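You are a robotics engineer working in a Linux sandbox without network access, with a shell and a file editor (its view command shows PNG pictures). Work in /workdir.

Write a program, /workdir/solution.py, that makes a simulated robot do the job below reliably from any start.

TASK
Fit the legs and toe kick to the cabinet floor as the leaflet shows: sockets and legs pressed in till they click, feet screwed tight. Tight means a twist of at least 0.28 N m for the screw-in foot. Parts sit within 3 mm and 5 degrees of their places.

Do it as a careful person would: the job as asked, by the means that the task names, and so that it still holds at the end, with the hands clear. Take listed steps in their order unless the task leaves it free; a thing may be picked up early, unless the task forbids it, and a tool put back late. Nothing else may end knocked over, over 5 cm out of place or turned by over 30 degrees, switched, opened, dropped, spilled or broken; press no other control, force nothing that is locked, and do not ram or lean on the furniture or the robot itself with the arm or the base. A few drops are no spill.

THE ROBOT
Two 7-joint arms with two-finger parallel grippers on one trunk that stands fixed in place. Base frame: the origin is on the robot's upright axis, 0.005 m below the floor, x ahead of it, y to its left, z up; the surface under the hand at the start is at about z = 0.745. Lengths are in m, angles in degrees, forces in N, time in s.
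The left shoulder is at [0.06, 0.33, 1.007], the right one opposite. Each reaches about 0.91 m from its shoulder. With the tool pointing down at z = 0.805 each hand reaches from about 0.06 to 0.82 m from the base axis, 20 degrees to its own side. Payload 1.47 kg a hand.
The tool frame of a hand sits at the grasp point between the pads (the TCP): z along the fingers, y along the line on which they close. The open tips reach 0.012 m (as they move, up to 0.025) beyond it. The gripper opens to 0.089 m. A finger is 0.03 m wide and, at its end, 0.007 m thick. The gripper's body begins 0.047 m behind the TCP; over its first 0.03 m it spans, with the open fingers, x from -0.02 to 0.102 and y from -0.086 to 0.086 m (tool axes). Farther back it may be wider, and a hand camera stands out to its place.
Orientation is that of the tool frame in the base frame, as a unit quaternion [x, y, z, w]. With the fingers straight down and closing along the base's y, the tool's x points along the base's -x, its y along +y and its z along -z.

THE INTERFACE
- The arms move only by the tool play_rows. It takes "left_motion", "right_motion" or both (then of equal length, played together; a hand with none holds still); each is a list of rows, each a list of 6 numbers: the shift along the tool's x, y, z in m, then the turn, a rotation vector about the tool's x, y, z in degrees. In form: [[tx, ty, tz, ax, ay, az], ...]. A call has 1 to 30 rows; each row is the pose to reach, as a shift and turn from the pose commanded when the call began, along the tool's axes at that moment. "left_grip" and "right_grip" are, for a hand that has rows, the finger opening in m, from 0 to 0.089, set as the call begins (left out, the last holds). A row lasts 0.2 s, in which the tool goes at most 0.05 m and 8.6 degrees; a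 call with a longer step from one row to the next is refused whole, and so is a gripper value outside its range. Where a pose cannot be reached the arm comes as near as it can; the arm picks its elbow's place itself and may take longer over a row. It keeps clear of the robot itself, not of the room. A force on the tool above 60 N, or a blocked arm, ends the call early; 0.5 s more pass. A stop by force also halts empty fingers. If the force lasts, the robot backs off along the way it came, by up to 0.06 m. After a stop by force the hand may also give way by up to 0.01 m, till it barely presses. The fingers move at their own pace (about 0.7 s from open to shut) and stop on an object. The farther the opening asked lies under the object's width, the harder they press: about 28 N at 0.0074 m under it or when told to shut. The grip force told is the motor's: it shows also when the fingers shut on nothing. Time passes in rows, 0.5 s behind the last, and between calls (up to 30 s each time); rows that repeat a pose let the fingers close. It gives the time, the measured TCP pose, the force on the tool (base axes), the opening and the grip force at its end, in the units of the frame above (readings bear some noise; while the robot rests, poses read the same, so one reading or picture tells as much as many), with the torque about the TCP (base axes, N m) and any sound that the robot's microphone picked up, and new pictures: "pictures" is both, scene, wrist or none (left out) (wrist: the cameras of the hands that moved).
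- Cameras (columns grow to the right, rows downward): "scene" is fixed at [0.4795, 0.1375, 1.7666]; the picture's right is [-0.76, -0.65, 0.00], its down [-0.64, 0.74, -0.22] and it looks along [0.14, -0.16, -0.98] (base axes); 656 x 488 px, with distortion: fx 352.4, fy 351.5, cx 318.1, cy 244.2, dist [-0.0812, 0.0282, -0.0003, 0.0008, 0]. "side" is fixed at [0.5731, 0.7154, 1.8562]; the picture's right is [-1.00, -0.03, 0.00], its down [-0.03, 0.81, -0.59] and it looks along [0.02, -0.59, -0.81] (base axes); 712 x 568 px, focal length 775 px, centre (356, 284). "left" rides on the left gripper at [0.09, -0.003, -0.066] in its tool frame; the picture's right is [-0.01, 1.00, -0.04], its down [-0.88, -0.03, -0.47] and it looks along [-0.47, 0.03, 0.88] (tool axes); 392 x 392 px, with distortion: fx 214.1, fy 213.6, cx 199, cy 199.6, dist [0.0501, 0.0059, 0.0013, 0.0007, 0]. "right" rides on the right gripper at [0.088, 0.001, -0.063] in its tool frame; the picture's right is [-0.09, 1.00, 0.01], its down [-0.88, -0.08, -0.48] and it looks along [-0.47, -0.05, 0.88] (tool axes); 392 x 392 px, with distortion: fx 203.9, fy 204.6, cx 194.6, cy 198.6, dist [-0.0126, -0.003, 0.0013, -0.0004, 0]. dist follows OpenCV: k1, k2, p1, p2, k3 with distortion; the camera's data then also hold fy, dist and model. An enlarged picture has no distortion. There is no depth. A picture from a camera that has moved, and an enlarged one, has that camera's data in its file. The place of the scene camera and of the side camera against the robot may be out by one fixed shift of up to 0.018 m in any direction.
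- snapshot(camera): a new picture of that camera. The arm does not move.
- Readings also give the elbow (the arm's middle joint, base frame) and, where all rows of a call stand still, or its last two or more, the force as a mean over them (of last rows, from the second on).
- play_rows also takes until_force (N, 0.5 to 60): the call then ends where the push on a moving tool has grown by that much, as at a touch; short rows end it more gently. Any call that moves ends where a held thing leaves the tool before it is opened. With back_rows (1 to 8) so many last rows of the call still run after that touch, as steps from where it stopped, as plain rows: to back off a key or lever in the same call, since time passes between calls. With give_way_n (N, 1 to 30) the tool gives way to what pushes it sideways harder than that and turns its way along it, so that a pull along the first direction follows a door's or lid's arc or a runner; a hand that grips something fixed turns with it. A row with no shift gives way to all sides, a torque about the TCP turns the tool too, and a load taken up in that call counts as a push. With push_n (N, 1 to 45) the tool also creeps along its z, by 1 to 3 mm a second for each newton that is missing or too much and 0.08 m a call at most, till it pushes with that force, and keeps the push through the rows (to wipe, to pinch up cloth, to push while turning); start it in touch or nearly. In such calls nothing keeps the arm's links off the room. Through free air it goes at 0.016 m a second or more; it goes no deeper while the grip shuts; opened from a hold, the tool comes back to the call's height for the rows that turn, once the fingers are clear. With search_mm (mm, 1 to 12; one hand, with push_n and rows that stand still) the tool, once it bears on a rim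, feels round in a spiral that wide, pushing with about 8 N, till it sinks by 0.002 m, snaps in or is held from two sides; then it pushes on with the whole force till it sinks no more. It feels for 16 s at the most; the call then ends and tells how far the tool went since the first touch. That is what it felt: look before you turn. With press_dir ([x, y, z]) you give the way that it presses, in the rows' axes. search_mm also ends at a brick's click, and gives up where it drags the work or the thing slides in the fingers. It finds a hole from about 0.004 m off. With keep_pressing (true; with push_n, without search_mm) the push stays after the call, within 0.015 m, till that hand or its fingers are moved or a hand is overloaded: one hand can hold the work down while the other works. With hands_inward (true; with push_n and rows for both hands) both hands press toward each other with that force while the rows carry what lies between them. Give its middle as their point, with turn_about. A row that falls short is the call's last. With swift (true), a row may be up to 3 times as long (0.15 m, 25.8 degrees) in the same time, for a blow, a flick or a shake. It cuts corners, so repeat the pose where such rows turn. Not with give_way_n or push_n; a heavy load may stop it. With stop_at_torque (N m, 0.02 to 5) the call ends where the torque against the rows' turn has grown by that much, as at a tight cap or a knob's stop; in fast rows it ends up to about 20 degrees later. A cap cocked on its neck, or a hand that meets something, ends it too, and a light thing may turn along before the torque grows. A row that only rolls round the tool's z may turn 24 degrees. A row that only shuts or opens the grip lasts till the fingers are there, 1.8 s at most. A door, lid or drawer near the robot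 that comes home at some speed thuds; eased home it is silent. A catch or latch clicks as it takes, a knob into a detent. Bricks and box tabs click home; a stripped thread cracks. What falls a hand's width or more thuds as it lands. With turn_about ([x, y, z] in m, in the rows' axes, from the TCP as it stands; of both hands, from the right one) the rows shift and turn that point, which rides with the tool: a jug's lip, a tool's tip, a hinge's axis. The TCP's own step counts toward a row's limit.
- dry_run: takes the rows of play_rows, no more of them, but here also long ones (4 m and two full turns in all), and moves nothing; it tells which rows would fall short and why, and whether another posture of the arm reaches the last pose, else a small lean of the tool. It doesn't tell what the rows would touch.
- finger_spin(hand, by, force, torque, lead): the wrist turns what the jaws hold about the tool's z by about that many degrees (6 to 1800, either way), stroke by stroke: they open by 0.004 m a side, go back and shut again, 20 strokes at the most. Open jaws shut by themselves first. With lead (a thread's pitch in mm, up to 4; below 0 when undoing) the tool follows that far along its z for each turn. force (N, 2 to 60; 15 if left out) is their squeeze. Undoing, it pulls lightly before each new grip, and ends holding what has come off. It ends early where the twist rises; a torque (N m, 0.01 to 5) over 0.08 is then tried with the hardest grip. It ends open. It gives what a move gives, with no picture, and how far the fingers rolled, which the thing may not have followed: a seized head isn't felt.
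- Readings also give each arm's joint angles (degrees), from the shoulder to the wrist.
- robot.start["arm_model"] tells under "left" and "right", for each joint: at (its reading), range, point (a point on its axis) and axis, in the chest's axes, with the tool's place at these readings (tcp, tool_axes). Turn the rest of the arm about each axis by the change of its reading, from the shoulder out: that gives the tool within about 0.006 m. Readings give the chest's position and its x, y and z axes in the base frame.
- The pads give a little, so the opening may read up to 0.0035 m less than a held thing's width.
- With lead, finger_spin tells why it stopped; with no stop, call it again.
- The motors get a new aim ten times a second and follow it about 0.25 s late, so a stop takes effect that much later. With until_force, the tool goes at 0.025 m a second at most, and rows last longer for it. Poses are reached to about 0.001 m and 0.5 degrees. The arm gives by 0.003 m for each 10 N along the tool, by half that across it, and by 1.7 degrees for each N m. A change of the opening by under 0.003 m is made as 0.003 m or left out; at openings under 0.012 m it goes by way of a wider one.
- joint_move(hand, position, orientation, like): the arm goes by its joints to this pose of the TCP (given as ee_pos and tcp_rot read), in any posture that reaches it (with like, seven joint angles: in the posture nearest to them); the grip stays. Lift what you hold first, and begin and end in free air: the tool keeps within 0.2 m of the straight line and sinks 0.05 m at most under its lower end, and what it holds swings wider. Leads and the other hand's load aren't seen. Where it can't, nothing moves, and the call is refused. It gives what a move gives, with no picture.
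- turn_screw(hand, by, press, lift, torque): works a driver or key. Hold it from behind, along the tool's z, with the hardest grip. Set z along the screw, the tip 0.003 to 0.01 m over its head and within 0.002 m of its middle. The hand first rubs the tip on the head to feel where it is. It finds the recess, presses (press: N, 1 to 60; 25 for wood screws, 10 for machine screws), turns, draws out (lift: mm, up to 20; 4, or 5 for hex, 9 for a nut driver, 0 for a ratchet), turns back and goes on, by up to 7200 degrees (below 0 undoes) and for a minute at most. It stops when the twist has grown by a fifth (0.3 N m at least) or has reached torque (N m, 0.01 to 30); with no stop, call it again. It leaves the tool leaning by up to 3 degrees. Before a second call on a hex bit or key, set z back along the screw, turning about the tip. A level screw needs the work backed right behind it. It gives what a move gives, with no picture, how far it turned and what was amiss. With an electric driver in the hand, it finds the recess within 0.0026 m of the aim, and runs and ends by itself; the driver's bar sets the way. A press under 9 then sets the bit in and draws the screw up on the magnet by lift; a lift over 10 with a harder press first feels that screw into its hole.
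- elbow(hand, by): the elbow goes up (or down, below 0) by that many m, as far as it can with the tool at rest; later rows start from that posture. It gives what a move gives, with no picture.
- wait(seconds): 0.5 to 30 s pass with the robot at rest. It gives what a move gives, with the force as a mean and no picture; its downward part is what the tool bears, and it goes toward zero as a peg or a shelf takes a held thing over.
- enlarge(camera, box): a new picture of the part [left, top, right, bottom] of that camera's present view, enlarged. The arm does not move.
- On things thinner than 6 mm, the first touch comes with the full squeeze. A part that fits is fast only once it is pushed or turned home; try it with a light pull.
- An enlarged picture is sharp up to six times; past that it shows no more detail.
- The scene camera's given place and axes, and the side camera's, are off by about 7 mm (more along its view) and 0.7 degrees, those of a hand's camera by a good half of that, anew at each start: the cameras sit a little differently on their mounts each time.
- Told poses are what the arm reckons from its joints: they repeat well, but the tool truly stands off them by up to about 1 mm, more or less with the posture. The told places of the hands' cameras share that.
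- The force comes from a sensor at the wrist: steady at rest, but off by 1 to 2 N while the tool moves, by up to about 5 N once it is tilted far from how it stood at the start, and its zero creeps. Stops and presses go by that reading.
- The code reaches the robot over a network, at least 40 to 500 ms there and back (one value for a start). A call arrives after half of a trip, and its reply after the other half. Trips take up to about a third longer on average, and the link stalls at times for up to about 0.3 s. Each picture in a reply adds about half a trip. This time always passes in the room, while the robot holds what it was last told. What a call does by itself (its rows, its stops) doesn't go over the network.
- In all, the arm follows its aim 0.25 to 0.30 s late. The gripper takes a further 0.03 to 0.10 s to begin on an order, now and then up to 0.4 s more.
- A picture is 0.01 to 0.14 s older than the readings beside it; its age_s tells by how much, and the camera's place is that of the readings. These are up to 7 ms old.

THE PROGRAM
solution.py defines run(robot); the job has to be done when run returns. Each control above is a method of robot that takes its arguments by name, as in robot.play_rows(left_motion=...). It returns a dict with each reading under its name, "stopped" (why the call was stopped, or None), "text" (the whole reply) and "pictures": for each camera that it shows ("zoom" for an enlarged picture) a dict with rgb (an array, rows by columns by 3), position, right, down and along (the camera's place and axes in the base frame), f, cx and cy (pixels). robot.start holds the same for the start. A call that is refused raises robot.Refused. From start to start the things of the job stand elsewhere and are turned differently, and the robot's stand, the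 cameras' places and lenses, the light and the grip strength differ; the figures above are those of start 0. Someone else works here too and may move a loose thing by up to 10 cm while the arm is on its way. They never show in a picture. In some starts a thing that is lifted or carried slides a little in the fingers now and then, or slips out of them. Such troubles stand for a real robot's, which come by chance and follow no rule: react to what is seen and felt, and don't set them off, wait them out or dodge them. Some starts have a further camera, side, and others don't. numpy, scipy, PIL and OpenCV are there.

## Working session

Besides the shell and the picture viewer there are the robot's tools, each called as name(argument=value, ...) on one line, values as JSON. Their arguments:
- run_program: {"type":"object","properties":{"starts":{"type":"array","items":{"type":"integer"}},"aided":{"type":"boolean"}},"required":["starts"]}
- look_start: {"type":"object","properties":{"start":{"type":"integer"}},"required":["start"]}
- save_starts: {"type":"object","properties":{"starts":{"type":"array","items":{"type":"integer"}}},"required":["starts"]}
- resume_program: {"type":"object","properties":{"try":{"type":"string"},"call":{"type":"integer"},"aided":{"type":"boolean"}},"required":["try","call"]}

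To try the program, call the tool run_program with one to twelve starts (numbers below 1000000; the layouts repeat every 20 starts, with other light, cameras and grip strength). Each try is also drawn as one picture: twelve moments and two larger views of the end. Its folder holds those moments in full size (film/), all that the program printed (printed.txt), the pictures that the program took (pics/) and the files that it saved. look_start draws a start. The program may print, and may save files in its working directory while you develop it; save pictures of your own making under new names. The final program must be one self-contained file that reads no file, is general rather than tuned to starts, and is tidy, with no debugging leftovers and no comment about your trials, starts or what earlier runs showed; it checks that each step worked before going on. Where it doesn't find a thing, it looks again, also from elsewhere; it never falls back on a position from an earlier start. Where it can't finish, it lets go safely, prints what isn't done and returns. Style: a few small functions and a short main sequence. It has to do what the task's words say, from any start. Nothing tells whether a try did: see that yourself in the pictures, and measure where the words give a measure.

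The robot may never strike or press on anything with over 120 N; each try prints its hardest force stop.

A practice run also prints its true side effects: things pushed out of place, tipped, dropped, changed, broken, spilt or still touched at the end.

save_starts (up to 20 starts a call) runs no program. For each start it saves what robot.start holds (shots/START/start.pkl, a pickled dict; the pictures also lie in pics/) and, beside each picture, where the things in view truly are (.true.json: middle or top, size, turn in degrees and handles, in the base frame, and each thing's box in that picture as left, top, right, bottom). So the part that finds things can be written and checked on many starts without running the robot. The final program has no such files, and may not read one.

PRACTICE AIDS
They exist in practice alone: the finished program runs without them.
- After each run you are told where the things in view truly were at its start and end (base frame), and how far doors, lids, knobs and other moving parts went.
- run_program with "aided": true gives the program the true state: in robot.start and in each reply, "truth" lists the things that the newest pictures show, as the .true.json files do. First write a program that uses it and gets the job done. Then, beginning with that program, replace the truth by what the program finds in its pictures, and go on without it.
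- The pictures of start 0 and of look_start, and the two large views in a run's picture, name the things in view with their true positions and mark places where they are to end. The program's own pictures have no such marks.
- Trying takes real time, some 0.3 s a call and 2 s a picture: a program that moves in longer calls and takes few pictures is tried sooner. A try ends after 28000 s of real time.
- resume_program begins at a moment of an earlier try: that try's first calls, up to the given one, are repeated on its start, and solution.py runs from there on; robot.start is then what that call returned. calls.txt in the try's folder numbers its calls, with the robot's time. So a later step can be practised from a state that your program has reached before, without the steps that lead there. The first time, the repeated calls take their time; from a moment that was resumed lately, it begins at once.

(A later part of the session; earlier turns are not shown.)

```bash
cd /workdir && sed -n 1,520p solution.py
```

```text
"""Fit the sockets, legs, toe kick and feet to the cabinet floor, in the leaflet's order.

The hand cameras are calibrated on the panel's holes. Parts are found by fitting the outlines of
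simple solid models to the pictures, and every move is planned against the same models.
Poses are 4x4 matrices in the base frame, lengths in m, angles in degrees.
"""
from collections import namedtuple
from copy import copy
from dataclasses import dataclass, replace
from functools import cached_property, lru_cache, partial
from itertools import permutations, product
from operator import itemgetter

import cv2
import numpy as np
from numpy.linalg import inv as inverse
from scipy import ndimage
from scipy.optimize import least_squares
from scipy.spatial.transform import Rotation

UP = np.array([0.0, 0.0, 1.0])
OPEN = 0.089


class Setback(Exception):
    """A step went wrong, so the robot has to look again and plan anew."""


# ---------------------------------------------------------------- poses and shapes

def frame(position=(0, 0, 0), axes=np.eye(3)):
    pose = np.zeros(axes.shape[:-2] + (4, 4))
    pose[..., :3, :3], pose[..., :3, 3], pose[..., 3, 3] = axes, position, 1
    return pose


def shift(x=0.0, y=0.0, z=0.0):
    return frame((x, y, z))


def turn(x=0.0, y=0.0, z=0.0):
    return frame(axes=cv2.Rodrigues(np.radians([x, y, z]))[0])


def about(point, rotation):
    return shift(*point) @ turn(*rotation) @ shift(*-point)


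def apply(pose, points):
    return points @ pose[:3, :3].T + pose[:3, 3]


def as_row(pose):
    return np.r_[pose[:3, 3], Rotation.from_matrix(pose[:3, :3]).as_rotvec(degrees=True)]


def from_row(row):
    return shift(*row[:3]) @ turn(*row[3:])


def helix(angles, pitch):
    """The rows that follow a thread along the tool's z."""
    return np.outer(angles, [0, 0, pitch / 360, 0, 0, 1])


def length(vectors):
    return np.linalg.norm(vectors, axis=-1)


def angle(a, b):
    return np.degrees(np.arccos(np.clip(a @ b, -1, 1)))


class Solid:
    """An upright prism with rounded corners. `bevel` (inward, upward) narrows its lower end.

    One without height is a dark mark on an upper face.
    """

    def __init__(self, half, heights, corner=0.0, at=(0, 0), bevel=(0, 0), white=False):
        self.middle = np.r_[at, np.mean(heights)]
        self.half = np.r_[half, (heights[1] - heights[0]) / 2]
        self.corner, self.white, self.mark = corner, white, heights[0] == heights[1]
        around = np.radians(np.arange(5, 360, 10) if corner else np.arange(45, 360, 90))
        spokes = np.c_[np.cos(around), np.sin(around)]
        rings = {(heights[0], bevel[0]), (heights[0] + bevel[1], 0), (heights[1], 0)}
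        self.corners = np.vstack([
            np.c_[at + np.sign(spokes) * (self.half[:2] - corner) + spokes * (corner - inset), np.full(len(around), z)]
            for z, inset in sorted(rings)])

    def scaled(self, factor):
        other = copy(self)
        other.middle, other.half = self.middle * factor, self.half * factor
        other.corner, other.corners = self.corner * factor, self.corners * factor
        return other

    @cached_property
    def points(self):
        """The corners, and a coarse grid that fills the solid."""
        ticks = [np.linspace(-half, half, int(half / 0.01) + 2) for half in self.half]
        grid = self.middle + np.array(list(product(*ticks)))
        return np.vstack([grid[self.distance(grid) < 1e-6], self.corners[::3]])

    def distance(self, points):
        over = np.abs(points - self.middle) - self.half + [self.corner, self.corner, 0]
        aside = length(np.maximum(over[:, :2], 0)) - self.corner
        return np.hypot(np.maximum(aside, 0), np.maximum(over[:, 2], 0))

    def face(self, direction):
        """The corners of the face that looks most nearly in that direction."""
        axis = np.abs(direction).argmax()
        return self.corners[(self.corners - self.middle)[:, axis] * direction[axis] > 0]

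    def cone(self, eye, corners):
        """The corners on the outline seen from `eye`, and the outward normals of the sight planes between them."""
        rays = corners - eye
        ahead = np.clip(eye, self.middle - self.half, self.middle + self.half) - eye + 1e-9
        across = np.linalg.svd(ahead[None])[2][1:]
        flat = rays @ across.T / (rays @ ahead / length(ahead))[:, None]
        rim = rays[cv2.convexHull(np.float32(flat), returnPoints=False)[:, 0]]
        normals = np.cross(rim, np.roll(rim, -1, axis=0))
        normals *= (-np.sign(normals @ rays.mean(axis=0)) / (length(normals) + 1e-15))[:, None]
        return rim + eye, normals


def rod(radius, heights, **details):
    return Solid((radius, radius), heights, radius, **details)


@dataclass(eq=False)
class Thing:
    """Solids that move together."""

    kind: str
    solids: list
    pose: np.ndarray

    def at(self, pose):
        return replace(self, pose=pose)

    @property
    def points(self):
        return apply(self.pose, np.vstack([solid.points for solid in self.solids]))

    @property
    def middle(self):
        return apply(self.pose, self.solids[0].middle)

    @property
    def bottom(self):
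        return self.points[:, 2].min()

    @property
    def tilt(self):
        return angle(self.pose[:3, 2], UP)

    def distance(self, points):
        local = apply(inverse(self.pose), points)
        return np.min([solid.distance(local) for solid in self.solids], axis=0)

    def covers(self, spot, margin=1e-6):
        """Whether the spot is within the margin of the thing, seen from above."""
        return self.distance(np.r_[spot[:2], self.middle[2]] + np.outer(np.arange(-20, 21) * 0.003, UP)).min() < margin

    def cones(self, eye, white_tops=False):
        local = apply(inverse(self.pose), eye)
        for solid in self.solids:
            corners = solid.face(self.pose[2, :3]) if white_tops and solid.white else solid.corners
            rim, normals = solid.cone(local, corners)
            yield apply(self.pose, rim), normals @ self.pose[:3, :3].T, solid


def fingertip(opening):
    """How far the fingertips reach beyond the TCP."""
    return np.sqrt(0.055 ** 2 - (opening / 2 - 0.007) ** 2) - 0.029


@lru_cache(maxsize=None)
def hand_solids(opening):
    """Fingers, knuckles, body, wrist, camera and the box opposite it, in the tool frame."""
    tip, pad = fingertip(opening), opening / 2
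    steps = ((0.004, 0.014, 0.0), (0.0065, 0.036, 0.014), (0.013, 0.06, 0.036), (0.021, 0.11, 0.055))
    fingers = [Solid((0.016, half), (tip - back, tip - front), at=(0, side * (pad + half)))
               for side in (-1, 1) for half, back, front in steps]
    return fingers + [Solid((0.02, 0.066 + 0.23 * opening), (-0.1, -0.047)), Solid((0.038, 0.06), (-0.16, -0.08), 0.02),
                      rod(0.06, (-0.3, -0.15)), Solid((0.026, 0.024), (-0.11, -0.05), at=(0.097, 0)),
                      Solid((0.012, 0.025), (-0.15, -0.076), at=(-0.044, 0))]


def raised(tool, height):
    """The tool pose moved up by that height, but not along the line on which the fingers close."""
    upward = tool[2, :3] * [1, 0, 1]
    return tool @ shift(*upward * height / (upward @ upward))


def hand(pose, opening):
    return Thing("hand", hand_solids(round(opening, 3)), pose)


# ---------------------------------------------------------------- pictures

EDGE_BIAS = 0.03  # slack, in pixels, for blur that moves all edges in or out alike


class View:
    """An undistorted picture. Wood is warm (red over blue) even in shadow; the parts are neutral."""

    def __init__(self, picture, correction=np.eye(4), fingers=None):
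        self.focal = np.array([picture["f"], picture.get("fy", picture["f"])])
        self.centre = np.array([picture["cx"], picture["cy"]]) - 0.5
        lens = np.r_[np.c_[np.diag(self.focal), self.centre], [[0, 0, 1]]]
        self.size = np.array(picture["rgb"].shape[1::-1])
        source = cv2.initUndistortRectifyMap(lens, np.array(picture.get("dist", [0.0] * 5)), None, lens,
                                             self.size.tolist(), cv2.CV_32FC1)
        rgb = cv2.remap(np.float32(picture["rgb"]), *source, cv2.INTER_LINEAR, borderMode=cv2.BORDER_REPLICATE)
        self.rgb = cv2.GaussianBlur(rgb, (0, 0), 0.7)
        self.warmth = np.log((self.rgb[..., 0] + 8) / (self.rgb[..., 2] + 8))
        self.light = np.log(self.rgb.mean(axis=2) + 12)
        self.neutral = np.clip((np.percentile(self.warmth, 5) + 0.3 - self.warmth) / 0.15, 0, 1)
        self.grey = self.neutral * np.clip((np.percentile(self.light, 90) - 0.15 - self.light) / 0.35, 0, 1)
        self.white = self.neutral - self.grey
        pale_wood = np.percentile(self.light[self.neutral <= self.neutral.min()], 70)
        self.table = (1 - self.neutral) * (self.light > pale_wood - 0.2)
        axes = Rotation.from_matrix(np.c_[picture["right"], picture["down"], picture["along"]]).as_matrix()
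        self.pose = frame(picture["position"], axes) @ correction
        self.fingers = [normals for _, normals, _ in fingers.cones(self.eye)] if fingers else []

    @property
    def eye(self):
        return self.pose[:3, 3]

    def project(self, points, pose=None):
        local = apply(inverse(self.pose if pose is None else pose), points)
        return local[..., :2] / np.maximum(local[..., 2:], 1e-3) * self.focal + self.centre

    def on_level(self, pixels, z):
        rays = np.c_[(pixels - self.centre) / self.focal, np.ones(len(pixels))] @ self.pose[:3, :3].T
        return self.eye + rays * (z - self.eye[2]) / rays[:, 2:]

    def read(self, layer, pixels):
        pixels = np.float32(pixels)
        return cv2.remap(layer, pixels[..., 0], pixels[..., 1], cv2.INTER_LINEAR, borderMode=cv2.BORDER_REPLICATE)

    def blinds(self, things=()):
        """The sight planes round the fingers and round other things that may hide something."""
        return self.fingers + [normals for thing in things for _, normals, _ in thing.cones(self.eye)]

    def shows(self, points, blinds):
        pixels, rays = self.project(points), points - self.eye
        shown = ((pixels > 6) & (pixels < self.size - 7)).all(axis=-1)
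        rays = rays / length(rays)[..., None]
        for normals in blinds:
            shown[shown] = (rays[shown] @ normals.T).max(axis=-1) > 0.008
        return shown


def outline(view, things, blinds, above=0.0):
    """Points on the visible outline of the things, their outward directions in the picture, and which are white."""
    cones = [(*cone, thing) for thing in things for cone in thing.cones(view.eye, white_tops=True)
             if not cone[2].mark or (view.eye - cone[0][0]) @ thing.pose[:3, 2] > 0.3 * length(view.eye - cone[0][0])]
    points, outward, owner = [], [], []
    for index, (rim, normals, solid, _) in enumerate(cones):
        loop = np.vstack([rim, rim[:1]])
        run = np.r_[0, np.cumsum(length(np.diff(loop, axis=0)))]
        ticks = np.arange(0.001, run[-1], 0.004 if solid.white else 0.002)
        points.append(np.transpose([np.interp(ticks, run, column) for column in loop.T]))
        outward.append(normals[np.searchsorted(run, ticks) - 1] @ view.pose[:3, :2])
        owner.append(np.full(len(ticks), index))
    points, outward, owner = map(np.concatenate, (points, outward, owner))
    keep = view.shows(points, blinds) & (points[:, 2] > above)
    for index, (rim, normals, solid, thing) in enumerate(cones):
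        if solid.white:
            facing = np.cross(rim[1] - rim[0], rim[-1] - rim[0])
            in_front = (points - rim[0]) @ facing / ((view.eye - rim[0]) @ facing) > -1e-3
        else:
            in_front = np.array([cone[2].mark and cone[3] is thing for cone in cones])[owner] | (owner == index)
        keep &= solid.mark | in_front | (((points - view.eye) @ normals.T).max(axis=1) > 2e-4)
    white = np.array([cone[2].white for cone in cones])[owner]
    return points[keep], outward[keep] / length(outward[keep])[:, None], white[keep]


def edge_offsets(view, pixels, outward, white, reach, either):
    """How many pixels outward of each outline point the nearest fitting edge lies; NaN where there is none."""
    steps = np.arange(-np.ceil(reach) - 4, np.ceil(reach) + 4.1, 0.5)
    lines = pixels[:, None] + steps[:, None] * outward[:, None]
    warmth, light, rgb = (view.read(layer, lines) for layer in (view.warmth, view.light, view.rgb))
    warmer = np.maximum(warmth[:, 8:] - warmth[:, :-8], 0) / 0.3
    contrast = (light[:, 8:] - light[:, :-8]) * np.where(white, -1, 1)[:, None] / 0.7
    contrast = np.maximum(contrast, -contrast * either)
    strength = np.hypot(warmer, contrast)[:, 4:-4]
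    best = np.argmax(np.tanh(strength) * (1 - 0.5 * (steps[8:-8] / steps[8]) ** 2), axis=1)
    rows, near = np.arange(len(pixels))[:, None], best[:, None] + 8 + np.arange(-6, 7)
    jump = rgb[rows, near[:, -1:]] - rgb[rows, near[:, :1]]
    slope = ((rgb[rows, near + 1] - rgb[rows, near - 1]) * jump).sum(axis=2)
    slope = np.maximum(slope - 0.5 * slope.max(axis=1, keepdims=True), 1e-9)
    offsets = (slope * steps[near]).sum(axis=1) / slope.sum(axis=1)
    return np.where(strength[rows[:, 0], best] > 0.35, offsets, np.nan)


def fit(views, things, slack, axes=np.eye(3), others=(), above=0.0, reaches=(0.006, 0.004, 0.002, 0.001), either=False):
    """Move the things together until their outlines lie on the views' edges.

    `slack` is how far they may be expected to be off along and about the `axes`.
    With `either`, a dark thing's background may be darker still.
    Returns the first thing at its fitted pose, and the share of the outline that was found.
    """
    pivot, slack = frame(things[0].middle, axes), np.array(slack, float)
    blinds = [view.blinds(others) for view in views]
    amounts, move, share = np.zeros(7), np.eye(4), 0.0
    for reach in reaches:
        slopes, misses, spans = [], [], []
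        for view, blind in zip(views, blinds):
            points, outward, white = outline(view, [thing.at(move @ thing.pose) for thing in things], blind, above)
            if len(points) < 8:
                continue
            pixels, arms = view.project(points), points - apply(move, pivot[:3, 3])
            span = np.clip(reach * view.focal[0] / np.median(length(points - view.eye)), 2, 40)
            motions = [*axes.T, *(np.radians(np.cross(axis, arms)) for axis in axes.T)]
            rates = [((view.project(points + 1e-3 * scale * motion) - pixels) * outward).sum(axis=1) * 1e3
                     for scale, motion in zip(slack, motions)]
            slopes.append(np.c_[np.transpose(rates), np.full(len(points), EDGE_BIAS)])
            misses.append(edge_offsets(view, pixels, outward, white, span, either) - EDGE_BIAS * amounts[6])
            spans.append(np.full(len(points), span))
        if not slopes:
            return things[0], 0.0
        slopes, misses, spans = map(np.concatenate, (slopes, misses, spans))
        misses, step = np.nan_to_num(misses, nan=1e3), np.zeros(7)
        for narrowing in (1.5, 1.0, 0.7, 0.7):
            weighted = slopes.T * np.maximum(1 - ((misses - slopes @ step) / (narrowing * spans)) ** 2, 0) ** 2
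            step = np.linalg.solve(weighted @ slopes + np.eye(7), weighted @ misses - amounts)
        amounts += step
        move = pivot @ from_row(amounts[:6] * slack) @ inverse(pivot)
        share = np.exp(-((misses - slopes @ step) / (0.6 * spans)) ** 2).sum() / (len(spans) + 6 * len(views))
    return things[0].at(move @ things[0].pose), share


# ---------------------------------------------------------------- the parts at their nominal size

PANEL_THICKNESS, BOARD_THICKNESS, LEG_LENGTH = 0.018, 0.022, 0.078
SEATS = np.array([[x, y, 0] for y in (0.04, -0.08) for x in (-0.088, 0.088)])
HOLES = np.vstack([SEATS + [x, 0, 0] for x in (-0.027, 0.027)])
SHAPES = {
    "panel": [Solid((0.1333, 0.125), (-PANEL_THICKNESS, 0), white=True),
              *(rod(0.0045, (0, 0), at=hole[:2]) for hole in HOLES)],
    "socket": [rod(0.022, (0, 0.026)), Solid((0.036, 0.025), (0, 0.004), 0.012),
               *(rod(0.004, (-0.01, 0), at=(x, 0)) for x in (-0.027, 0.027))],
    "leg": [rod(0.017, (0, LEG_LENGTH), bevel=(0.002, 0.004)), rod(0.0115, (LEG_LENGTH, LEG_LENGTH))],
    "toe kick": [Solid((0.1515, 0.008), (0, 0.084), at=(0, 0.0405), white=True),
                 *(rod(0.022, (0.044, 0.06), at=(x, 0)) for x in (-0.088, 0.088))],
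    "foot": [rod(0.0265, (0.023, 0.038)), rod(0.017, (0.016, 0.023)), rod(0.011, (0, 0.016))],
}

# home: its height in its seat; entry: how far above home it meets the seat's rim; lodged: below this it is inside;
# width, reach: where the fingers take it; spare: by how much they may fall short of that;
# leans: how far the hand may lean against its axis; spins: the turns about its axis after which it looks the same.
Kind = namedtuple("Kind", "home entry lodged width reach spare leans spins")
LEANS, ROUND = (0, 15, -15, 30, -30, 45, -45), range(0, 360, 15)
KINDS = {
    "socket": Kind(0, 0.01, 0.006, 0.045, 0.008, 0.008, (*LEANS, -65, -122, 180), (0, 180)),
    "leg": Kind(0.004, 0.022, 0.01, 0.034, 0.042, 0.0055,
                (*LEANS, -38, -55, -75, -90, -116, 105, 120, 142, 180), ROUND),
    "toe kick": Kind(0, 0.038, 0.002, 0.016, 0.06, 0.005, (0, 15, 30, 45), (0,)),
    "foot": Kind(0.066, 0.016, 0.0147, 0.0535, 0.022, 0.005, (*LEANS, -65, -90, -122, 180), ROUND),
}

# The ways to lie loose: kind, tilt about its x and y, headings to try, and how much better it must fit to be believed.
RESTS = [("socket", (0, 0), range(0, 180, 30), 0), ("socket", (25, 0), range(0, 360, 30), 0.03),
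         ("socket", (97, 0), range(0, 360, 30), 0.06), ("socket", (0, 122), range(0, 360, 30), 0.06),
         ("socket", (180, 0), range(0, 180, 30), 0.15),
         ("leg", (0, 0), [0], 0), ("leg", (0, 62), range(0, 360, 45), 0.1),
         ("leg", (0, 90), range(0, 180, 30), 0), ("leg", (0, 180), [0], 0.03),
         ("foot", (0, 0), [0], 0), ("foot", (0, 54), range(0, 360, 45), 0.06),
         ("foot", (0, 90), range(0, 360, 45), 0.06), ("foot", (0, 180), [0], 0.08)]

# The tilts in which a part may be put down to take it anew.
STOPS = {"socket": [(0, 0), (25, 0), (0, 45), (0, 102), (0, 180)], "leg": [(0, 0), (0, 90), (0, 180)], "toe kick": [],
         "foot": [(0, 0), (0, 54), (0, 102), (0, 180)]}


def model(kind, scale, pose=np.eye(4)):
    return Thing(kind, [solid.scaled(scale) for solid in SHAPES[kind]], pose)


def grasps(kind, scale):
    """The tool poses, in a part's frame, in which it can be held, each with its cost."""
    rules = KINDS[kind]
    spots = [(np.eye(4), 0)] + [(turn(z=90), 60)] * (kind == "socket")
    if kind == "toe kick":
        spots = [(shift(x, SHAPES[kind][0].middle[1] * scale) @ turn(z=heading), 600 * abs(x))
                 for x in (0, -0.03, 0.03) for heading in (0, 180)]
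    for (spot, cost), lean in product(spots, rules.leans):
        tool = turn(x=180) @ turn(y=lean)
        height = rules.reach * scale
        if kind == "leg" or abs(lean) < 70:
            height += np.abs(tool[2, :3]) @ [0.016, 0, 0.01]
        if kind == "leg" and abs(lean) > 90:
            height = LEG_LENGTH * scale - height
        if kind == "socket" and abs(lean) > 70 and cost:
            continue  # the plate is in the way
        flat_view = kind != "leg" and lean < -15
        yield (spot @ shift(z=height) @ tool @ shift(z=0.01 - fingertip(rules.width * scale)),
               cost + abs(lean) * (2.5 if flat_view else 0.5))


def squared_up(part):
    """The same part; if it is round, spun about its axis so that its y axis is level."""
    if len(KINDS[part.kind].spins) <= 2:
        return part
    return part.at(part.pose @ turn(z=np.degrees(np.arctan2(part.pose[2, 1], part.pose[2, 0]))))


def reversed_leg(leg):
    return squared_up(leg.at(about(leg.middle, 180 * leg.pose[:3, 1]) @ leg.pose))


def toppled(part):
    return part.kind == "toe kick" and part.tilt > 40


def propped_up(part):
    """A toppled toe kick as it will be when the jaws have shut on its upper edge; any other part as it is."""
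    if not toppled(part):
        return part
    edge, hinge = part.middle + 0.028 * part.pose[:3, 2], part.pose[:3, 0] * np.sign(part.pose[2, 1])
    return part.at(about(edge, (40 - part.tilt) * hinge) @ part.pose)


# ---------------------------------------------------------------- one arm

JOINT_STIFFNESS = np.array([1500, 1500, 1000, 1000, 1000, 800, 800])  # N m per radian


class Arm:
    def __init__(self, robot, side):
        self.robot, self.side, self.reading = robot, side, robot.start
        model = {name: np.array(value) for name, value in robot.start["arm_model"][side].items()}
        chest = frame(robot.start["chest position"], np.transpose(robot.start["chest axes"]))
        self.zero, self.tool = model["at"], chest @ frame(model["tcp"], model["tool_axes"].T)
        self.pivots, self.axes = apply(chest, model["point"]), model["axis"] @ chest[:3, :3].T
        self.limits = model["range"].T + [[8], [-8]]
        self.limits[:, 3] = 38, 155  # the elbow is neither stretched nor folded
        self.limits[1, 0] = 70  # the upper arm stays off the chest
        self.shoulder, self.outward = self.pivots[0], np.sign(self.pivots[0, 1])
        self.camera = View(robot.start["pictures"][side])
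        self.mount = inverse(self.pose) @ self.camera.pose
        self.correction, self.load, self.clicked, self.parked = np.eye(4), None, False, False

    def __getitem__(self, name):
        return np.array(self.reading[f"{self.side}_{name}"], float)

    @property
    def pose(self):
        return frame(self["ee_pos"], Rotation.from_quat(self["tcp_rot"]).as_matrix())

    @property
    def opening(self):
        return float(self["grip_width"])

    @property
    def holds(self):
        return self.load is not None and self.opening > 0.008

    @property
    def held(self):
        """The load in the base frame."""
        return self.load.at(self.pose @ self.load.pose)

    @held.setter
    def held(self, part):
        self.load = part.at(inverse(self.pose) @ part.pose)

    def forward(self, joints):
        """Tool poses, wrist positions and Jacobians for rows of joint angles."""
        poses, pivots, axes = np.tile(np.eye(4), (len(joints), 1, 1)), [], []
        for pivot, axis, change in zip(self.pivots, self.axes, np.radians(joints - self.zero).T):
            pivots.append(poses[:, :3, :3] @ pivot + poses[:, :3, 3])
            axes.append(poses[:, :3, :3] @ axis)
            turns = Rotation.from_rotvec(np.outer(change, axis)).as_matrix()
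            poses = poses @ frame(pivot - turns @ pivot, turns)
        poses = poses @ self.tool
        rates = np.concatenate([np.cross(axes, poses[:, :3, 3] - pivots), axes], axis=2)
        return poses, pivots[5], rates.transpose(1, 2, 0)

    def tool_at(self, joints):
        return self.forward(joints[None])[0][0]

    def solve(self, poses, like=None):
        """Joint angles, elbow up, that come nearest to the poses, and which of the poses they reach."""
        poses, weights = np.array(poses), np.array([1, 1, 1, 0.3, 0.3, 0.3])
        joints = np.zeros((len(poses), 7)) + ([0, 0, 0, 90, 0, 70, 0] if like is None else like)
        if like is None:
            joints[:, 0] = self.bearing(poses[:, :3, 3] - 0.25 * poses[:, :3, 2]) * self.axes[0, 2]
            tools, _, rates = self.forward(joints)
            turns = Rotation.from_matrix(poses[:, :3, :3] @ tools[:, :3, :3].transpose(0, 2, 1)).as_quat()
            joints[:, 6] = 2 * np.degrees(np.arctan2((turns[:, :3] * rates[:, 3:, 6]).sum(axis=1), turns[:, 3]))
        for _ in range(30):
            tools, _, rates = self.forward(joints)
            turns = Rotation.from_matrix(poses[:, :3, :3] @ tools[:, :3, :3].transpose(0, 2, 1)).as_rotvec()
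            misses = np.c_[poses[:, :3, 3] - tools[:, :3, 3], turns] * weights
            rates = rates * weights[:, None]
            pull = np.einsum("nij,ni->nj", rates, misses)
            held = ((joints <= self.limits[0]) & (pull < 0)) | ((joints >= self.limits[1]) & (pull > 0))
            held[:, 2], held[:, 6] = True, False
            damping = np.eye(7) * np.where(held, 1e3, 3e-4)[:, None]
            steps = np.degrees(np.linalg.solve(rates.transpose(0, 2, 1) @ rates + damping, pull[..., None])[..., 0])
            joints = joints + steps * 25 / np.maximum(np.abs(steps).max(axis=1, keepdims=True), 25)
            joints[:, :6], joints[:, 6] = np.clip(joints, *self.limits)[:, :6], (joints[:, 6] + 180) % 360 - 180
        return joints, (length(misses) < 5e-4) & (np.abs(joints[:, 6]) < self.limits[1, 6])

    def bearing(self, points):
        offsets = points - self.shoulder
        return np.degrees(np.arctan2(offsets[..., 1], offsets[..., 0]))

    def aim(self, target, distance, roll=0, lean=28):
        """The tool pose whose camera looks at the target; without roll, the camera is on the far side."""
        tool = turn(z=self.bearing(target) + roll) @ turn(x=180) @ turn(y=lean)
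        return shift(*(target - apply(tool @ self.mount, distance * UP))) @ tool

    def call(self, control, **arguments):
        self.reading = getattr(self.robot, control)(**arguments)
```

```bash
cd /workdir && sed -n 520,1035p solution.py
```

```text
        self.reading = getattr(self.robot, control)(**arguments)
        self.clicked |= any(sound in str(self.reading.get("heard")) for sound in ("snap", "click"))
        if self.reading["stopped"] and not arguments.keys() & {"until_force", "stop_at_torque", "push_n"}:
            raise Setback(self.reading["stopped"])
        return self.reading["stopped"]

    def play(self, rows, grip=None, **options):
        options[f"{self.side}_motion"] = np.array(rows, float).tolist()
        if grip is not None:
            options[f"{self.side}_grip"] = float(grip)
        return self.call("play_rows", **options)

    def grip(self, opening):
        self.play([np.zeros(6)], opening)

    def glide(self, pose, step=0.03, **options):
        """Go straight to the pose; under a load the arm gives, and may end farther from it."""
        tolerance = max(0.005, 0.0007 * options.get("until_force", 0))
        for _ in range(2):
            row = as_row(inverse(self.pose) @ pose)
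            count = min(int(max(length(row[:3]) / step, length(row[3:]) / 8)) + 1, 29)
            stopped = self.play(np.outer(np.r_[1:count + 1, count] / count, row), **options)
            if stopped or length((pose - self.pose)[:3, 3]) < tolerance:
                return
        raise Setback("a pose is out of reach")

    def lower(self, pose, force, step=0.002):
        """Go down to the pose, or until something bears that force. Returns the height left."""
        self.glide(pose, step, until_force=force)
        return self.pose[2, 3] - pose[2, 3]

    def ease_down(self, pose):
        """While the load hangs above the pose, lift it a little and press it down beside. Returns the height left."""
        self.press(5)
        for heading in range(0, 1080, 135):
            gap = self.pose[2, 3] - pose[2, 3]
            if gap > 0.001:
                self.glide(shift(*0.0018 * turn(z=heading)[:2, 0], gap + 0.003) @ pose, 0.002)
                self.press(7)
        return self.pose[2, 3] - pose[2, 3]

    def touching_side(self):
        """After a touch from above: 1 or -1, the side along the tool's y on which the hand bears."""
        before = self["moment"]
        self.glide(shift(z=-0.003) @ self.pose)
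        return np.sign(np.cross(UP, self["moment"] - before) @ self.pose[:3, 1])

    def straddle(self, pose, spare):
        """Lower the open fingers round a part. One that lands on something moves off it, nudging the part along."""
        self.glide(raised(pose, 0.04))
        gap = self.lower(pose, 6, 0.004)
        for _ in range(4):
            if gap > spare:
                pose = pose @ shift(y=-0.0045 * self.touching_side())
                self.rise(0.005)
                self.glide(raised(pose, gap + 0.002), 0.002, until_force=6)
                gap = self.lower(pose, 6, 0.004)
        if gap > spare:
            raise Setback("the fingers do not get down beside the part")
        if gap > 0.0015:
            self.rise(0.001)

    def rise(self, height):
        self.play(np.outer(np.linspace(0, height, int(height / 0.016) + 2)[1:], np.r_[self.pose[2, :3], 0, 0, 0]))

    def swing(self, joints, halvings=3):
        """Go to these joint angles through free air; in shorter stages if that is refused."""
        pose = self.tool_at(joints)
        try:
            self.call("joint_move", hand=self.side, position=pose[:3, 3].tolist(), like=joints.tolist(),
                      orientation=Rotation.from_matrix(pose[:3, :3]).as_quat().tolist())
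        except self.robot.Refused:
            if not halvings:
                raise
            for stage in (self["joint angles"] + joints) / 2, joints:
                self.swing(stage, halvings - 1)

    def look(self, detail=None):
        """The hand camera's view: whole, or enlarged round a point."""
        fingers = Thing("fingers", hand(self.pose, self.opening).solids[:10], self.pose)
        if detail is None:
            return View(self.robot.snapshot(camera=self.side)["pictures"][self.side], self.correction, fingers)
        pixel = np.clip(self.camera.project(detail, self.pose @ self.mount), 55, self.camera.size - 55).astype(int)
        reply = self.robot.enlarge(camera=self.side, box=np.r_[pixel - 55, pixel + 55].tolist())
        return View(reply["pictures"]["zoom"], self.correction, fingers)

    @property
    def roll(self):
        """The last joint's angle, counted about the tool's z."""
        return self["joint angles"][6] * np.sign(self.axes[6] @ self.tool[:3, 2])

    def regrip(self, opening, roll):
        self.grip(opening)
        count = int(abs(roll) / 23) + 1
        self.play(np.outer(np.arange(1, count + 1) / count, [0, 0, 0, 0, 0, roll]))
        self.grip(0)

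    def press(self, force):
        """Push straight down. The aim leads the way the arm gives, so that the work is not shoved aside."""
        axes = self.pose[:3, :3]
        rates = axes.T @ self.forward(self["joint angles"][None])[2][0, :3]
        give = rates / JOINT_STIFFNESS @ rates.T + np.diag([1.5e-4, 1.5e-4, 3e-4])
        self.play(np.outer(np.arange(3, force + 27, 3), np.r_[give @ -axes[2], 0, 0, 0]), until_force=force)


# ---------------------------------------------------------------- finding things

def dark_dots(view):
    darkness = 0.7 - np.exp(-cv2.morphologyEx(view.light, cv2.MORPH_BLACKHAT, np.ones((17, 17))))
    cores = cv2.dilate(np.uint8(darkness > 0.25), np.ones((3, 3))) & (darkness > 0)
    count, labels, boxes, _ = cv2.connectedComponentsWithStats(cores)
    dots = [label for label in range(1, count) if 6 < boxes[label, 4] < 200 and boxes[label, 2:4].max() < 17]
    return np.reshape(ndimage.center_of_mass(darkness, labels, dots), (-1, 2))[:, ::-1]


def find_panel(view, level):
    """The bare panel's rough pose and scale from the pattern of its holes, or None."""
    spots, pattern = view.on_level(dark_dots(view), level) @ [1, 1j, 0], HOLES @ [1, 1j, 0]
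    matches = [(0.3, None)]
    for first, last in permutations(spots, 2):
        stretch = (last - first) / (pattern[-1] - pattern[0])
        middle, scale = first - stretch * pattern[0], abs(stretch)
        if 0.8 < scale < 1.25 and (np.abs(middle + stretch * pattern[:, None] - spots).min(axis=1) < 0.004).sum() >= 6:
            pose = shift(middle.real, middle.imag, level) @ turn(z=np.angle(stretch, deg=True))
            matches.append((fit([view], [model("panel", scale, pose)], np.zeros(6), reaches=[0.008])[1], (pose, scale)))
    return max(matches, key=itemgetter(0))[1]


def calibrate(sessions, pose, scale):
    """From each hand's views of the holes: the panel's pose and scale, and the corrections of the cameras' places."""
    shots = [(number, view, dark_dots(view), view.shows(apply(pose, HOLES * scale), view.fingers))
             for number, views in enumerate(sessions) for view in views]

    def unpack(values):
        own = values[2:].reshape(len(sessions), 9)
        panels = [pose @ shift(x, y, values[0]) @ turn(z=heading) for x, y, heading in own[:, :3]]
        return panels, scale + values[1], [from_row(row) for row in own[:, 3:]]

    def misses(values):
        (panels, size, corrections), found = unpack(values), []
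        for number, view, dots, shown in shots:
            holes = view.project(apply(panels[number], HOLES[shown] * size), view.pose @ corrections[number])
            found += [dots[length(dots - hole).argmin()] - hole for hole in holes if len(dots)]
        return np.ravel(found)

    values = np.zeros(2 + 9 * len(sessions))
    for tolerance in (6, 2, 0.4):
        values = least_squares(misses, values, loss="cauchy", f_scale=tolerance, x_scale="jac").x
    if np.mean(length(misses(values).reshape(-1, 2)) < 1) < 0.6:
        raise Setback("the views of the panel's holes disagree")
    panels, size, corrections = unpack(values)
    return panels[0], size, corrections


CELL = 0.003
GRID = np.moveaxis(np.mgrid[0.1:1.05:CELL, -0.75:0.75:CELL], 0, -1)


def from_above(views, layer, z, hiding=(), unseen=0):
    """What the views show on average at each cell of the grid, taken at this height."""
    points = np.dstack([GRID, np.full(GRID.shape[:2], z)])
    seen, total = np.zeros((2, *GRID.shape[:2]))
    for view in views:
        shown = length(points - view.eye) < 1.7 * (view.eye[2] - z)
        shown[shown] = view.shows(points[shown], view.blinds(hiding))
        seen += shown
        total += shown * view.read(getattr(view, layer), view.project(points))
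    return np.where(seen, total / np.maximum(seen, 1), unseen)


def blobs(chart, least):
    """Where the chart has a blob of about a part's size, the clearest first."""
    contrast = ndimage.gaussian_filter(chart, 0.014 / CELL) - ndimage.gaussian_filter(chart, 0.035 / CELL)
    peaks = (contrast == ndimage.maximum_filter(contrast, 9)) & (contrast > least)
    return GRID[peaks][np.argsort(-contrast[peaks])]


def best_views(views, point, count=4):
    shown = [view for view in views if view.shows(point[None], view.fingers)[0]]
    return sorted(shown, key=lambda view: length((view.eye - point)[:2]))[:count]


def resting(thing, spot, level):
    """The thing moved so that it is centred on the spot and its lowest point is at the level."""
    return thing.at(shift(*(spot - thing.middle[:2]), level - thing.bottom) @ thing.pose)


def find_white(views, thing, headings, allowed):
    """Find the panel or the toe kick by its white upper face: on an allowed cell, turned by one of the headings."""
    corners, matches = apply(thing.pose, thing.solids[0].face(thing.pose[2, :3])), []
    middle, sides = corners.mean(axis=0), np.c_[thing.pose[:3, 0], np.cross(UP, thing.pose[:3, 0])]
    chart = np.float32(from_above(views, "white", middle[2]))
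    offsets = np.moveaxis(np.mgrid[-80:81, -80:81], 0, -1) * CELL
    for heading in headings:
        beyond = (np.abs(offsets @ turn(z=heading)[:2, :3] @ sides) - np.ptp(corners @ sides, axis=0) / 2).max(axis=2)
        face, border = beyond < 0, np.abs(beyond - 0.01) < 0.01
        match = cv2.filter2D(chart, -1, face / face.sum() - border / border.sum()) * allowed
        move = shift(*GRID.reshape(-1, 2)[match.argmax()]) @ turn(z=heading) @ shift(*-middle[:2])
        matches.append((thing.at(move @ thing.pose), match.max()))
    return max(matches, key=itemgetter(1))[0]


def toe_kick_guesses(views, scale, table, allowed, others):
    """Where the toe kick may be: upright on its board, toppled onto its rings, or anyhow with its rings in sight."""
    for tilt, level in (0, table + BOARD_THICKNESS * scale), (60, table):
        guess = find_white(views, resting(model("toe kick", scale, turn(x=tilt)), 0, level), range(0, 180, 2), allowed)
        yield from (guess.at(about(guess.middle, heading * UP) @ guess.pose) for heading in (0, 180))
    ring = SHAPES["toe kick"][-1].middle * scale
    for first, last in permutations(blobs(from_above(views, "grey", table + 0.045, others) * allowed, 0.04), 2):
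        if abs(length(last - first) / 2 - ring[0]) < 0.01:
            heading = np.angle((last - first) @ [1, 1j], deg=True)
            for tilt, height in (25, 0.03), (25, 0.05), (-20, 0.06), (-70, 0.06):
                middle = shift(*(first + last) / 2, table + height) @ turn(z=heading) @ turn(x=tilt)
                yield model("toe kick", scale, middle @ shift(z=-ring[2]))


def find_toe_kick(views, scale, table, allowed, others):
    """The toe kick, and how well it fits."""
    matches = []
    for guess in toe_kick_guesses(views, scale, table, allowed, others):
        fallen = int(guess.tilt > 1)
        slack = [0.005, 0.005, 0.003, 5, 2, 2] if fallen else [0.005, 0.005, 0.001, 0, 0, 2]
        part, share = fit(best_views(views, guess.middle), [guess], slack, guess.pose[:3, :3], others,
                          reaches=(0.015, 0.01) * fallen + (0.008, 0.005, 0.003))
        matches.append((part, share - 0.1 * fallen))
        if len(matches) > 1 and max(share for _, share in matches) > 0.6:
            break
    return max(matches, key=itemgetter(1))


def nest_level(part):
    """The height below which the part may be hidden in a hole."""
    upright = part.tilt < 8 or part.kind == "leg" and part.tilt > 172
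    return (part.bottom + {"socket": 0.008, "toe kick": -0.002}.get(part.kind, 0.016)) * upright


def greyness(views, part, others):
    """How much of the part looks grey, where nothing hides it."""
    core = part.middle + 0.7 * (part.points - part.middle)
    shown = np.array([view.shows(core, view.blinds(others)) for view in views], bool)
    grey = np.array([view.read(view.neutral, view.project(core)[None])[0] for view in views])
    return grey[shown].sum() / max(shown.sum() + 0.1 * len(core), len(core))


def identify(views, spot, scale, ground, lift, others):
    """The small part that fits best at this spot, about `lift` above the ground, and how well it fits."""
    views, matches = best_views(views, np.r_[spot, ground + lift + 0.027]), []
    for kind, tilt, headings, doubt in RESTS:
        guesses = [resting(model(kind, scale, turn(z=heading) @ turn(*tilt)), spot, ground + lift)
                   for heading in headings]
        adjust = partial(fit, views, others=others, above=nest_level(guesses[0]) - 0.003)
        rough = [adjust([guess], [0.01, 0.01, 0.003, 0, 0, 15], reaches=(0.013, 0.008, 0.005)) for guess in guesses]
        guess = max(rough, key=itemgetter(1))[0]
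        for slide, rocking in [(0, 0), (0, 2)] + [(-0.011, 0), (0.011, 0)] * (kind == "leg"):
            part, share = adjust([guess.at(guess.pose @ shift(z=slide))], [0.01, 0.01, 0.003, rocking, rocking, 15],
                                 reaches=(0.006, 0.004, 0.002))
            sunk = part.bottom < ground - 0.006
            matches.append((part, share * greyness(views, part, others) - doubt - 0.025 * rocking - sunk))
    return max(matches, key=itemgetter(1))


def bore_evidence(view, leg):
    """Above 0 if the leg seems open at its model's upper end, below 0 if at the lower. A closed end looks even."""
    facing = (view.eye - leg.middle) @ leg.pose[:3, 2] / length(view.eye - leg.middle)
    if abs(facing) < 0.45:
        return 0.0
    end, tube = np.sign(facing), leg.solids[0]
    upper = [(x, y, end) for x, y in product(np.linspace(-1, 1, 21), repeat=2) if np.hypot(x, y) < 0.91 and x > 0.15]
    slips = np.array(list(product([0], range(-2, 3), range(-5, 6))))[:, None] * 0.001
    pixels = view.project(apply(squared_up(leg).pose, tube.middle + upper * tube.half + slips))
    unevenness = view.read(cv2.GaussianBlur(view.light, (0, 0), 1.5), pixels).std(axis=1).min()
    return end * np.log(unevenness / 0.09 + 1e-3)


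def sheets(views, panel):
    """The cells with something wide that is neither wood nor the panel: the leaflet, and the floor."""
    neutral = ndimage.gaussian_filter(from_above(views, "neutral", panel.pose[2, 3], unseen=1), 2) > 0.4
    cells = np.c_[GRID.reshape(-1, 2), np.full(neutral.size, panel.pose[2, 3])]
    neutral &= panel.distance(cells).reshape(neutral.shape) > 0.01
    wide = cv2.morphologyEx(np.pad(np.uint8(neutral), 50, constant_values=1), cv2.MORPH_OPEN, disc(0.07))
    return cv2.morphologyEx(wide, cv2.MORPH_CLOSE, disc(0.07))[50:-50, 50:-50] > 0


def disc(radius):
    return cv2.getStructuringElement(cv2.MORPH_ELLIPSE, (2 * round(radius / CELL) + 1,) * 2)


def cell_of(points):
    cells = np.clip(np.rint((points[..., :2] - GRID[0, 0]) / CELL).astype(int), 0, np.array(GRID.shape[:2]) - 1)
    return cells[..., 0], cells[..., 1]


# ---------------------------------------------------------------- what is where, and how to get at it

HOVER = 0.06
Option = namedtuple("Option", "cost arm tool part")
Move = namedtuple("Move", "cost pick place seat")


class Bench:
    """What is known of the table: the panel, the parts in their seats, the loose parts and the leaflet."""

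    def __init__(self, pose, scale):
        self.panel, self.scale = model("panel", scale, pose), scale
        self.seated = {}  # (kind, seat number): how far that part still is above home
        self.fast = set()  # those of them that are known to be home
        self.loose = []
        self.leaflet = np.zeros(GRID.shape[:2])  # its height over each cell
        self.free = []  # spots of bare table
        self.failed = []  # tool poses at which something went wrong

    @property
    def table(self):
        return self.panel.pose[2, 3] - PANEL_THICKNESS * self.scale

    @property
    def boards(self):
        return self.table + BOARD_THICKNESS * self.scale

    @property
    def fitted(self):
        return [self.home(*place, gap) for place, gap in self.seated.items()]

    def home(self, kind, seat, gap=0.0):
        spot = SEATS[:2].mean(axis=0) if kind == "toe kick" else SEATS[seat]
        return model(kind, self.scale, self.panel.pose @ shift(*(spot + KINDS[kind].home * UP) * self.scale + gap * UP))

    def unfinished(self):
        places = [(kind, seat) for kind in KINDS for seat in range(1 if kind == "toe kick" else len(SEATS))]
        return [place for place in places if place not in self.fast]

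    def free_seats(self, kind):
        return [seat for other, seat in self.unfinished() if other == kind and (kind, seat) not in self.seated]

    def ground(self, spot):
        return self.panel.pose[2, 3] if self.panel.covers(spot) else self.table

    def opening(self, kind):
        return max(KINDS[kind].width * self.scale + 0.013, 0.044)

    def track_panel(self, views, others=(), elsewhere=()):
        """Fit the panel and what is on it to the views, from where it was and from other poses."""
        matches = []
        for pose, wide in product((self.panel.pose, *elsewhere), ((), (0.015, 0.009))):
            things = [thing.at(pose @ inverse(self.panel.pose) @ thing.pose) for thing in (self.panel, *self.fitted)]
            matches.append(fit(views, things, np.array([0.002, 0.002, 0, 0, 0, 0.7]) * (1 + len(wide)), others=others,
                               above=pose[2, 3] - 0.001, reaches=(*wide, 0.005, 0.003, 0.002, 0.001)))
        panel, share = max(matches, key=itemgetter(1))
        if share < 0.28:
            raise Setback("the panel is not where it was")
        self.panel = panel

    def survey(self, views):
        """Find the panel, the leaflet, the bare table and the loose parts."""
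        self.seated, self.loose = dict.fromkeys(self.fast, 0), []
        white = find_white(views, self.panel, range(-30, 31, 2), length(GRID - self.panel.middle[:2]) < 0.12)
        self.track_panel(best_views(views, self.panel.middle), elsewhere=[white.pose])
        wide = sheets(views, self.panel)
        behind = wide & (GRID[..., 0] > self.panel.middle[0] + 0.1)
        self.leaflet = behind * np.minimum(0.02 + 0.8 * CELL * np.cumsum(behind, axis=0), 0.15)
        bare = ndimage.gaussian_filter(from_above(views, "table", self.table), 2) > 0.35
        self.free = GRID[ndimage.distance_transform_edt(bare) * CELL > 0.06]
        allowed = cv2.dilate(np.uint8(wide), disc(0.01)) == 0
        if self.missing("toe kick"):
            self.take_in([find_toe_kick(views, self.scale, self.table, allowed, self.fitted)])
        self.find_small_parts(views, allowed)
        self.search_seats(views)

    def missing(self, kind):
        return len(self.free_seats(kind)) > sum(part.kind == kind for part in self.loose)

    def take_in(self, matches, known=()):
        """Count the best matches among the loose parts, as long as such parts are missing."""
        for part, share in sorted(matches, key=itemgetter(1), reverse=True):
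            needed = 0.5 if any(thing.covers(part.middle, 0.008) for thing in known) else 0.33
            taken = any(other.distance(part.middle[None]) < 0.008 for other in (*self.loose, *known))
            if share > needed and self.missing(part.kind) and not taken:
                self.loose.append(squared_up(part))

    def find_small_parts(self, views, allowed):
        known, matches = self.fitted + self.loose, []
        for spot in blobs(from_above(views, "grey", self.table + 0.031 * self.scale, known), 0.15):
            if allowed[cell_of(spot)] and not any(thing.covers(spot, 0.004) for thing in known):
                for lift in 0.003, 0.012, 0.023:  # on the ground, in a board, on a board
                    matches.append(identify(views, spot, self.scale, self.ground(spot), lift, known))
                    if matches[-1][1] > 0.6:
                        break
        self.take_in(matches, known)

    def search_seats(self, views):
        """A part that slipped from the hand, or could not be made fast, may be in a seat or on its rim."""
        kind = self.unfinished()[0][0]
        rules, seats = KINDS[kind], self.free_seats(kind) if self.missing(kind) else []
        guesses = [(self.home(kind, seat, gap), rocking)
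                   for seat, gap, rocking in product(seats, (rules.lodged - 0.004, 0.002, rules.entry), (0, 2))]
        for seat, heading in product(seats, range(0, 360, 60)):
            part = self.home(kind, seat, rules.lodged - 0.004)
            guesses.append((part.at(part.pose @ turn(*25 * turn(z=heading)[:3, 0])), 6))
        matches = [fit(best_views(views, guess.middle, 6), [guess], [0.003, 0.003, 0.003, rocking, rocking, 2],
                       others=self.fitted, above=self.boards - 0.005) for guess, rocking in guesses]
        self.take_in(sorted(matches, key=lambda match: match[1] - 0.005 * min(match[0].tilt, 12))[-1:])

    def settle(self):
        """Count a loose part as seated if it stands upright in a free seat."""
        for part in list(self.loose):
            for seat in self.free_seats(part.kind):
                offset = (part.pose - self.home(part.kind, seat).pose)[:3, 3]
                if part.tilt < 6 and length(offset[:2]) < 0.003 and abs(offset[2]) < KINDS[part.kind].lodged:
                    self.seated[part.kind, seat] = offset[2]
                    self.loose.remove(part)

    def chart(self, margin, without=None):
        """The height of the highest thing within the margin of each cell."""
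        heights = self.table + self.leaflet
        for thing in [self.panel, *self.fitted, *self.loose]:
            for solid in thing.solids if thing is not without else ():
                corners, footprint = apply(thing.pose, solid.corners), np.zeros(heights.shape)
                cv2.fillConvexPoly(footprint, cv2.convexHull(np.int32(cell_of(corners)[::-1]).T), corners[:, 2].max())
                heights = np.maximum(heights, footprint)
        return cv2.dilate(heights, disc(margin))

    def clearance(self, chart, arm, joints, points):
        """For each row of joint angles, how high the wrist and these points of the tool stay above all things."""
        tools, wrists, _ = arm.forward(joints)
        body = np.hstack([points @ tools[:, :3, :3].transpose(0, 2, 1) + tools[:, None, :3, 3],
                          wrists[:, None] + rod(0.06, (-0.055, 0)).points])
        heights = chart[cell_of(body)]
        bulky = np.r_[points[:, 2] < -0.045, np.ones(body.shape[1] - len(points), bool)]
        heights[:, bulky] = np.maximum(heights[:, bulky], self.boards) + 0.005
        return (body[..., 2] - heights).min(axis=1)

    def costs(self, arm, tools, opening, without=None):
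        """How awkward each tool pose is; infinite where it is out of reach or the hand would hit something."""
        tools = np.array(tools)
        joints, reached = arm.solve(tools)
        above, reached_above = arm.solve(shift(z=HOVER) @ tools, joints)
        tight, roomy = (self.clearance(self.chart(margin, without), arm, joints, hand(np.eye(4), opening).points) > 0
                        for margin in (0.003, 0.012))
        slack = np.minimum(joints - arm.limits[0], arm.limits[1] - joints)
        costs = np.degrees(np.arccos(np.clip(-tools[:, 2, 2], -1, 1))) ** 2 / 40 + 40 * ~roomy
        costs += np.maximum(20 - slack, 0).sum(axis=1) + np.abs(above - joints).max(axis=1) / 2
        costs += 3 * np.maximum(60 - joints[:, 3], 0)  # a stretched arm leaves no room for corrections
        costs += sum(150 * (length((tools - tool)[:, :3, 3]) < 0.015) * (length((tools - tool)[:, :3, 0]) < 0.4)
                     for tool in self.failed)
        return np.where(reached & reached_above & tight, costs + np.abs(joints[:, 6]) / 20, np.inf)

    def above_ground(self, tool, part):
        """The tool pose that holds the part, moved up if the fingertips would touch the ground."""
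        tips = hand(tool, self.opening(part.kind))
        missing = max(self.ground(part.middle), part.bottom) + 0.004 - replace(tips, solids=tips.solids[:8]).bottom
        return raised(tool, max(missing, 0))

    def options(self, arms, part, without):
        """The best way to hold the part at its pose, for each arm and grasp that can."""
        ways, best = [], {}
        for (number, (grasp, cost)), spin in product(enumerate(grasps(part.kind, self.scale)), KINDS[part.kind].spins):
            exact = propped_up(part).pose @ turn(z=spin) @ grasp
            if angle(exact[:3, 2], -UP) < 66:
                tool = self.above_ground(exact, part)
                if tool[2, 3] - exact[2, 3] < 0.0145:
                    ways.append((number, cost + 150 * abs(tool[2, 1]), tool))
        for arm in arms if ways else ():
            costs = self.costs(arm, [tool for *_, tool in ways], self.opening(part.kind), without)
            costs += 30 * length(part.middle - arm.shoulder) + 8 * arm.parked
            for (number, extra, tool), cost in zip(ways, costs):
                if cost + extra < best.get((arm, number), [np.inf])[0]:
                    best[arm, number] = Option(cost + extra, arm, tool, part)
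        return best

    def stops(self, part):
        """Poses in which the part can be put down to take it anew, on the bare table or on the panel."""
        spots = [self.free[length(self.free - wish).argmin()]
                 for wish in (part.middle[:2], (0.55, -0.35), (0.55, 0.35)) if len(self.free)]
        spots += [*apply(self.panel.pose, np.outer([-0.02, 0.08, -0.075], [0, self.scale, 0]))[:, :2]]
        chart = self.chart(0.006, part)
        for spot, tilt in product(spots, STOPS[part.kind]):
            for heading in range(0, 360, 30 if max(tilt) % 180 or part.kind == "socket" else 360):
                placed = resting(part.at(self.panel.pose @ turn(z=heading) @ turn(*tilt)), spot, self.ground(spot))
                if placed.tilt < part.tilt + 15 and chart[cell_of(placed.points)].max() < placed.bottom + 0.001:
                    yield placed

    def first_moves(self, arms, part):
        """The moves that bring the part to a free seat, else to a stop on the way there; the best first."""
        def moves(picks, places, seat=None, onward=0):
            pairs = [(pick, places[key]) for key, pick in picks.items() if key in places]
            return [Move(pick.cost + place.cost + 100 * length(pick.part.middle - place.part.middle) + onward,
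                         pick, place, seat) for pick, place in pairs]

        picks = self.options(arms, part, part)
        seats = {seat: self.options(arms, self.home(part.kind, seat), part) for seat in self.free_seats(part.kind)}
        found = [move for seat, places in seats.items() for move in moves(picks, places, seat)]
        for stop in self.stops(part) if picks and not found else ():
            holds = self.options(arms, stop, part)
            # With no way on from there either, it is progress to have the part more upright, or off the panel.
            onward = min((move.cost for places in seats.values() for move in moves(holds, places)),
                         default=2000 + 20 * stop.tilt + 300 * self.panel.covers(stop.middle))
            found += moves(picks, holds, onward=onward)
        return sorted(found, key=lambda move: move.cost)

    def next_move(self, arms, kind):
        """What lies on the panel goes first. An awkward leg goes early, while there is most room;
        any other awkward part waits until its neighbours are gone, and its best seat is kept for it.
        """
        parts = [part for part in self.loose if part.kind == kind]
        for group in [part for part in parts if self.panel.covers(part.middle)], parts:
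            choices = [moves for part in group if (moves := self.first_moves(arms, part))]
            choices.sort(key=lambda moves: moves[0].cost)
            if choices:
                hardest = choices[-1][0]
                if kind == "leg" or len(choices) == 1:
                    return hardest
                return min(choices[0], key=lambda move: move.cost + hardest.cost * (move.seat == hardest.seat))
        raise Setback(f"no {kind} found that can be brought to a free seat")


# ---------------------------------------------------------------- the steps
```

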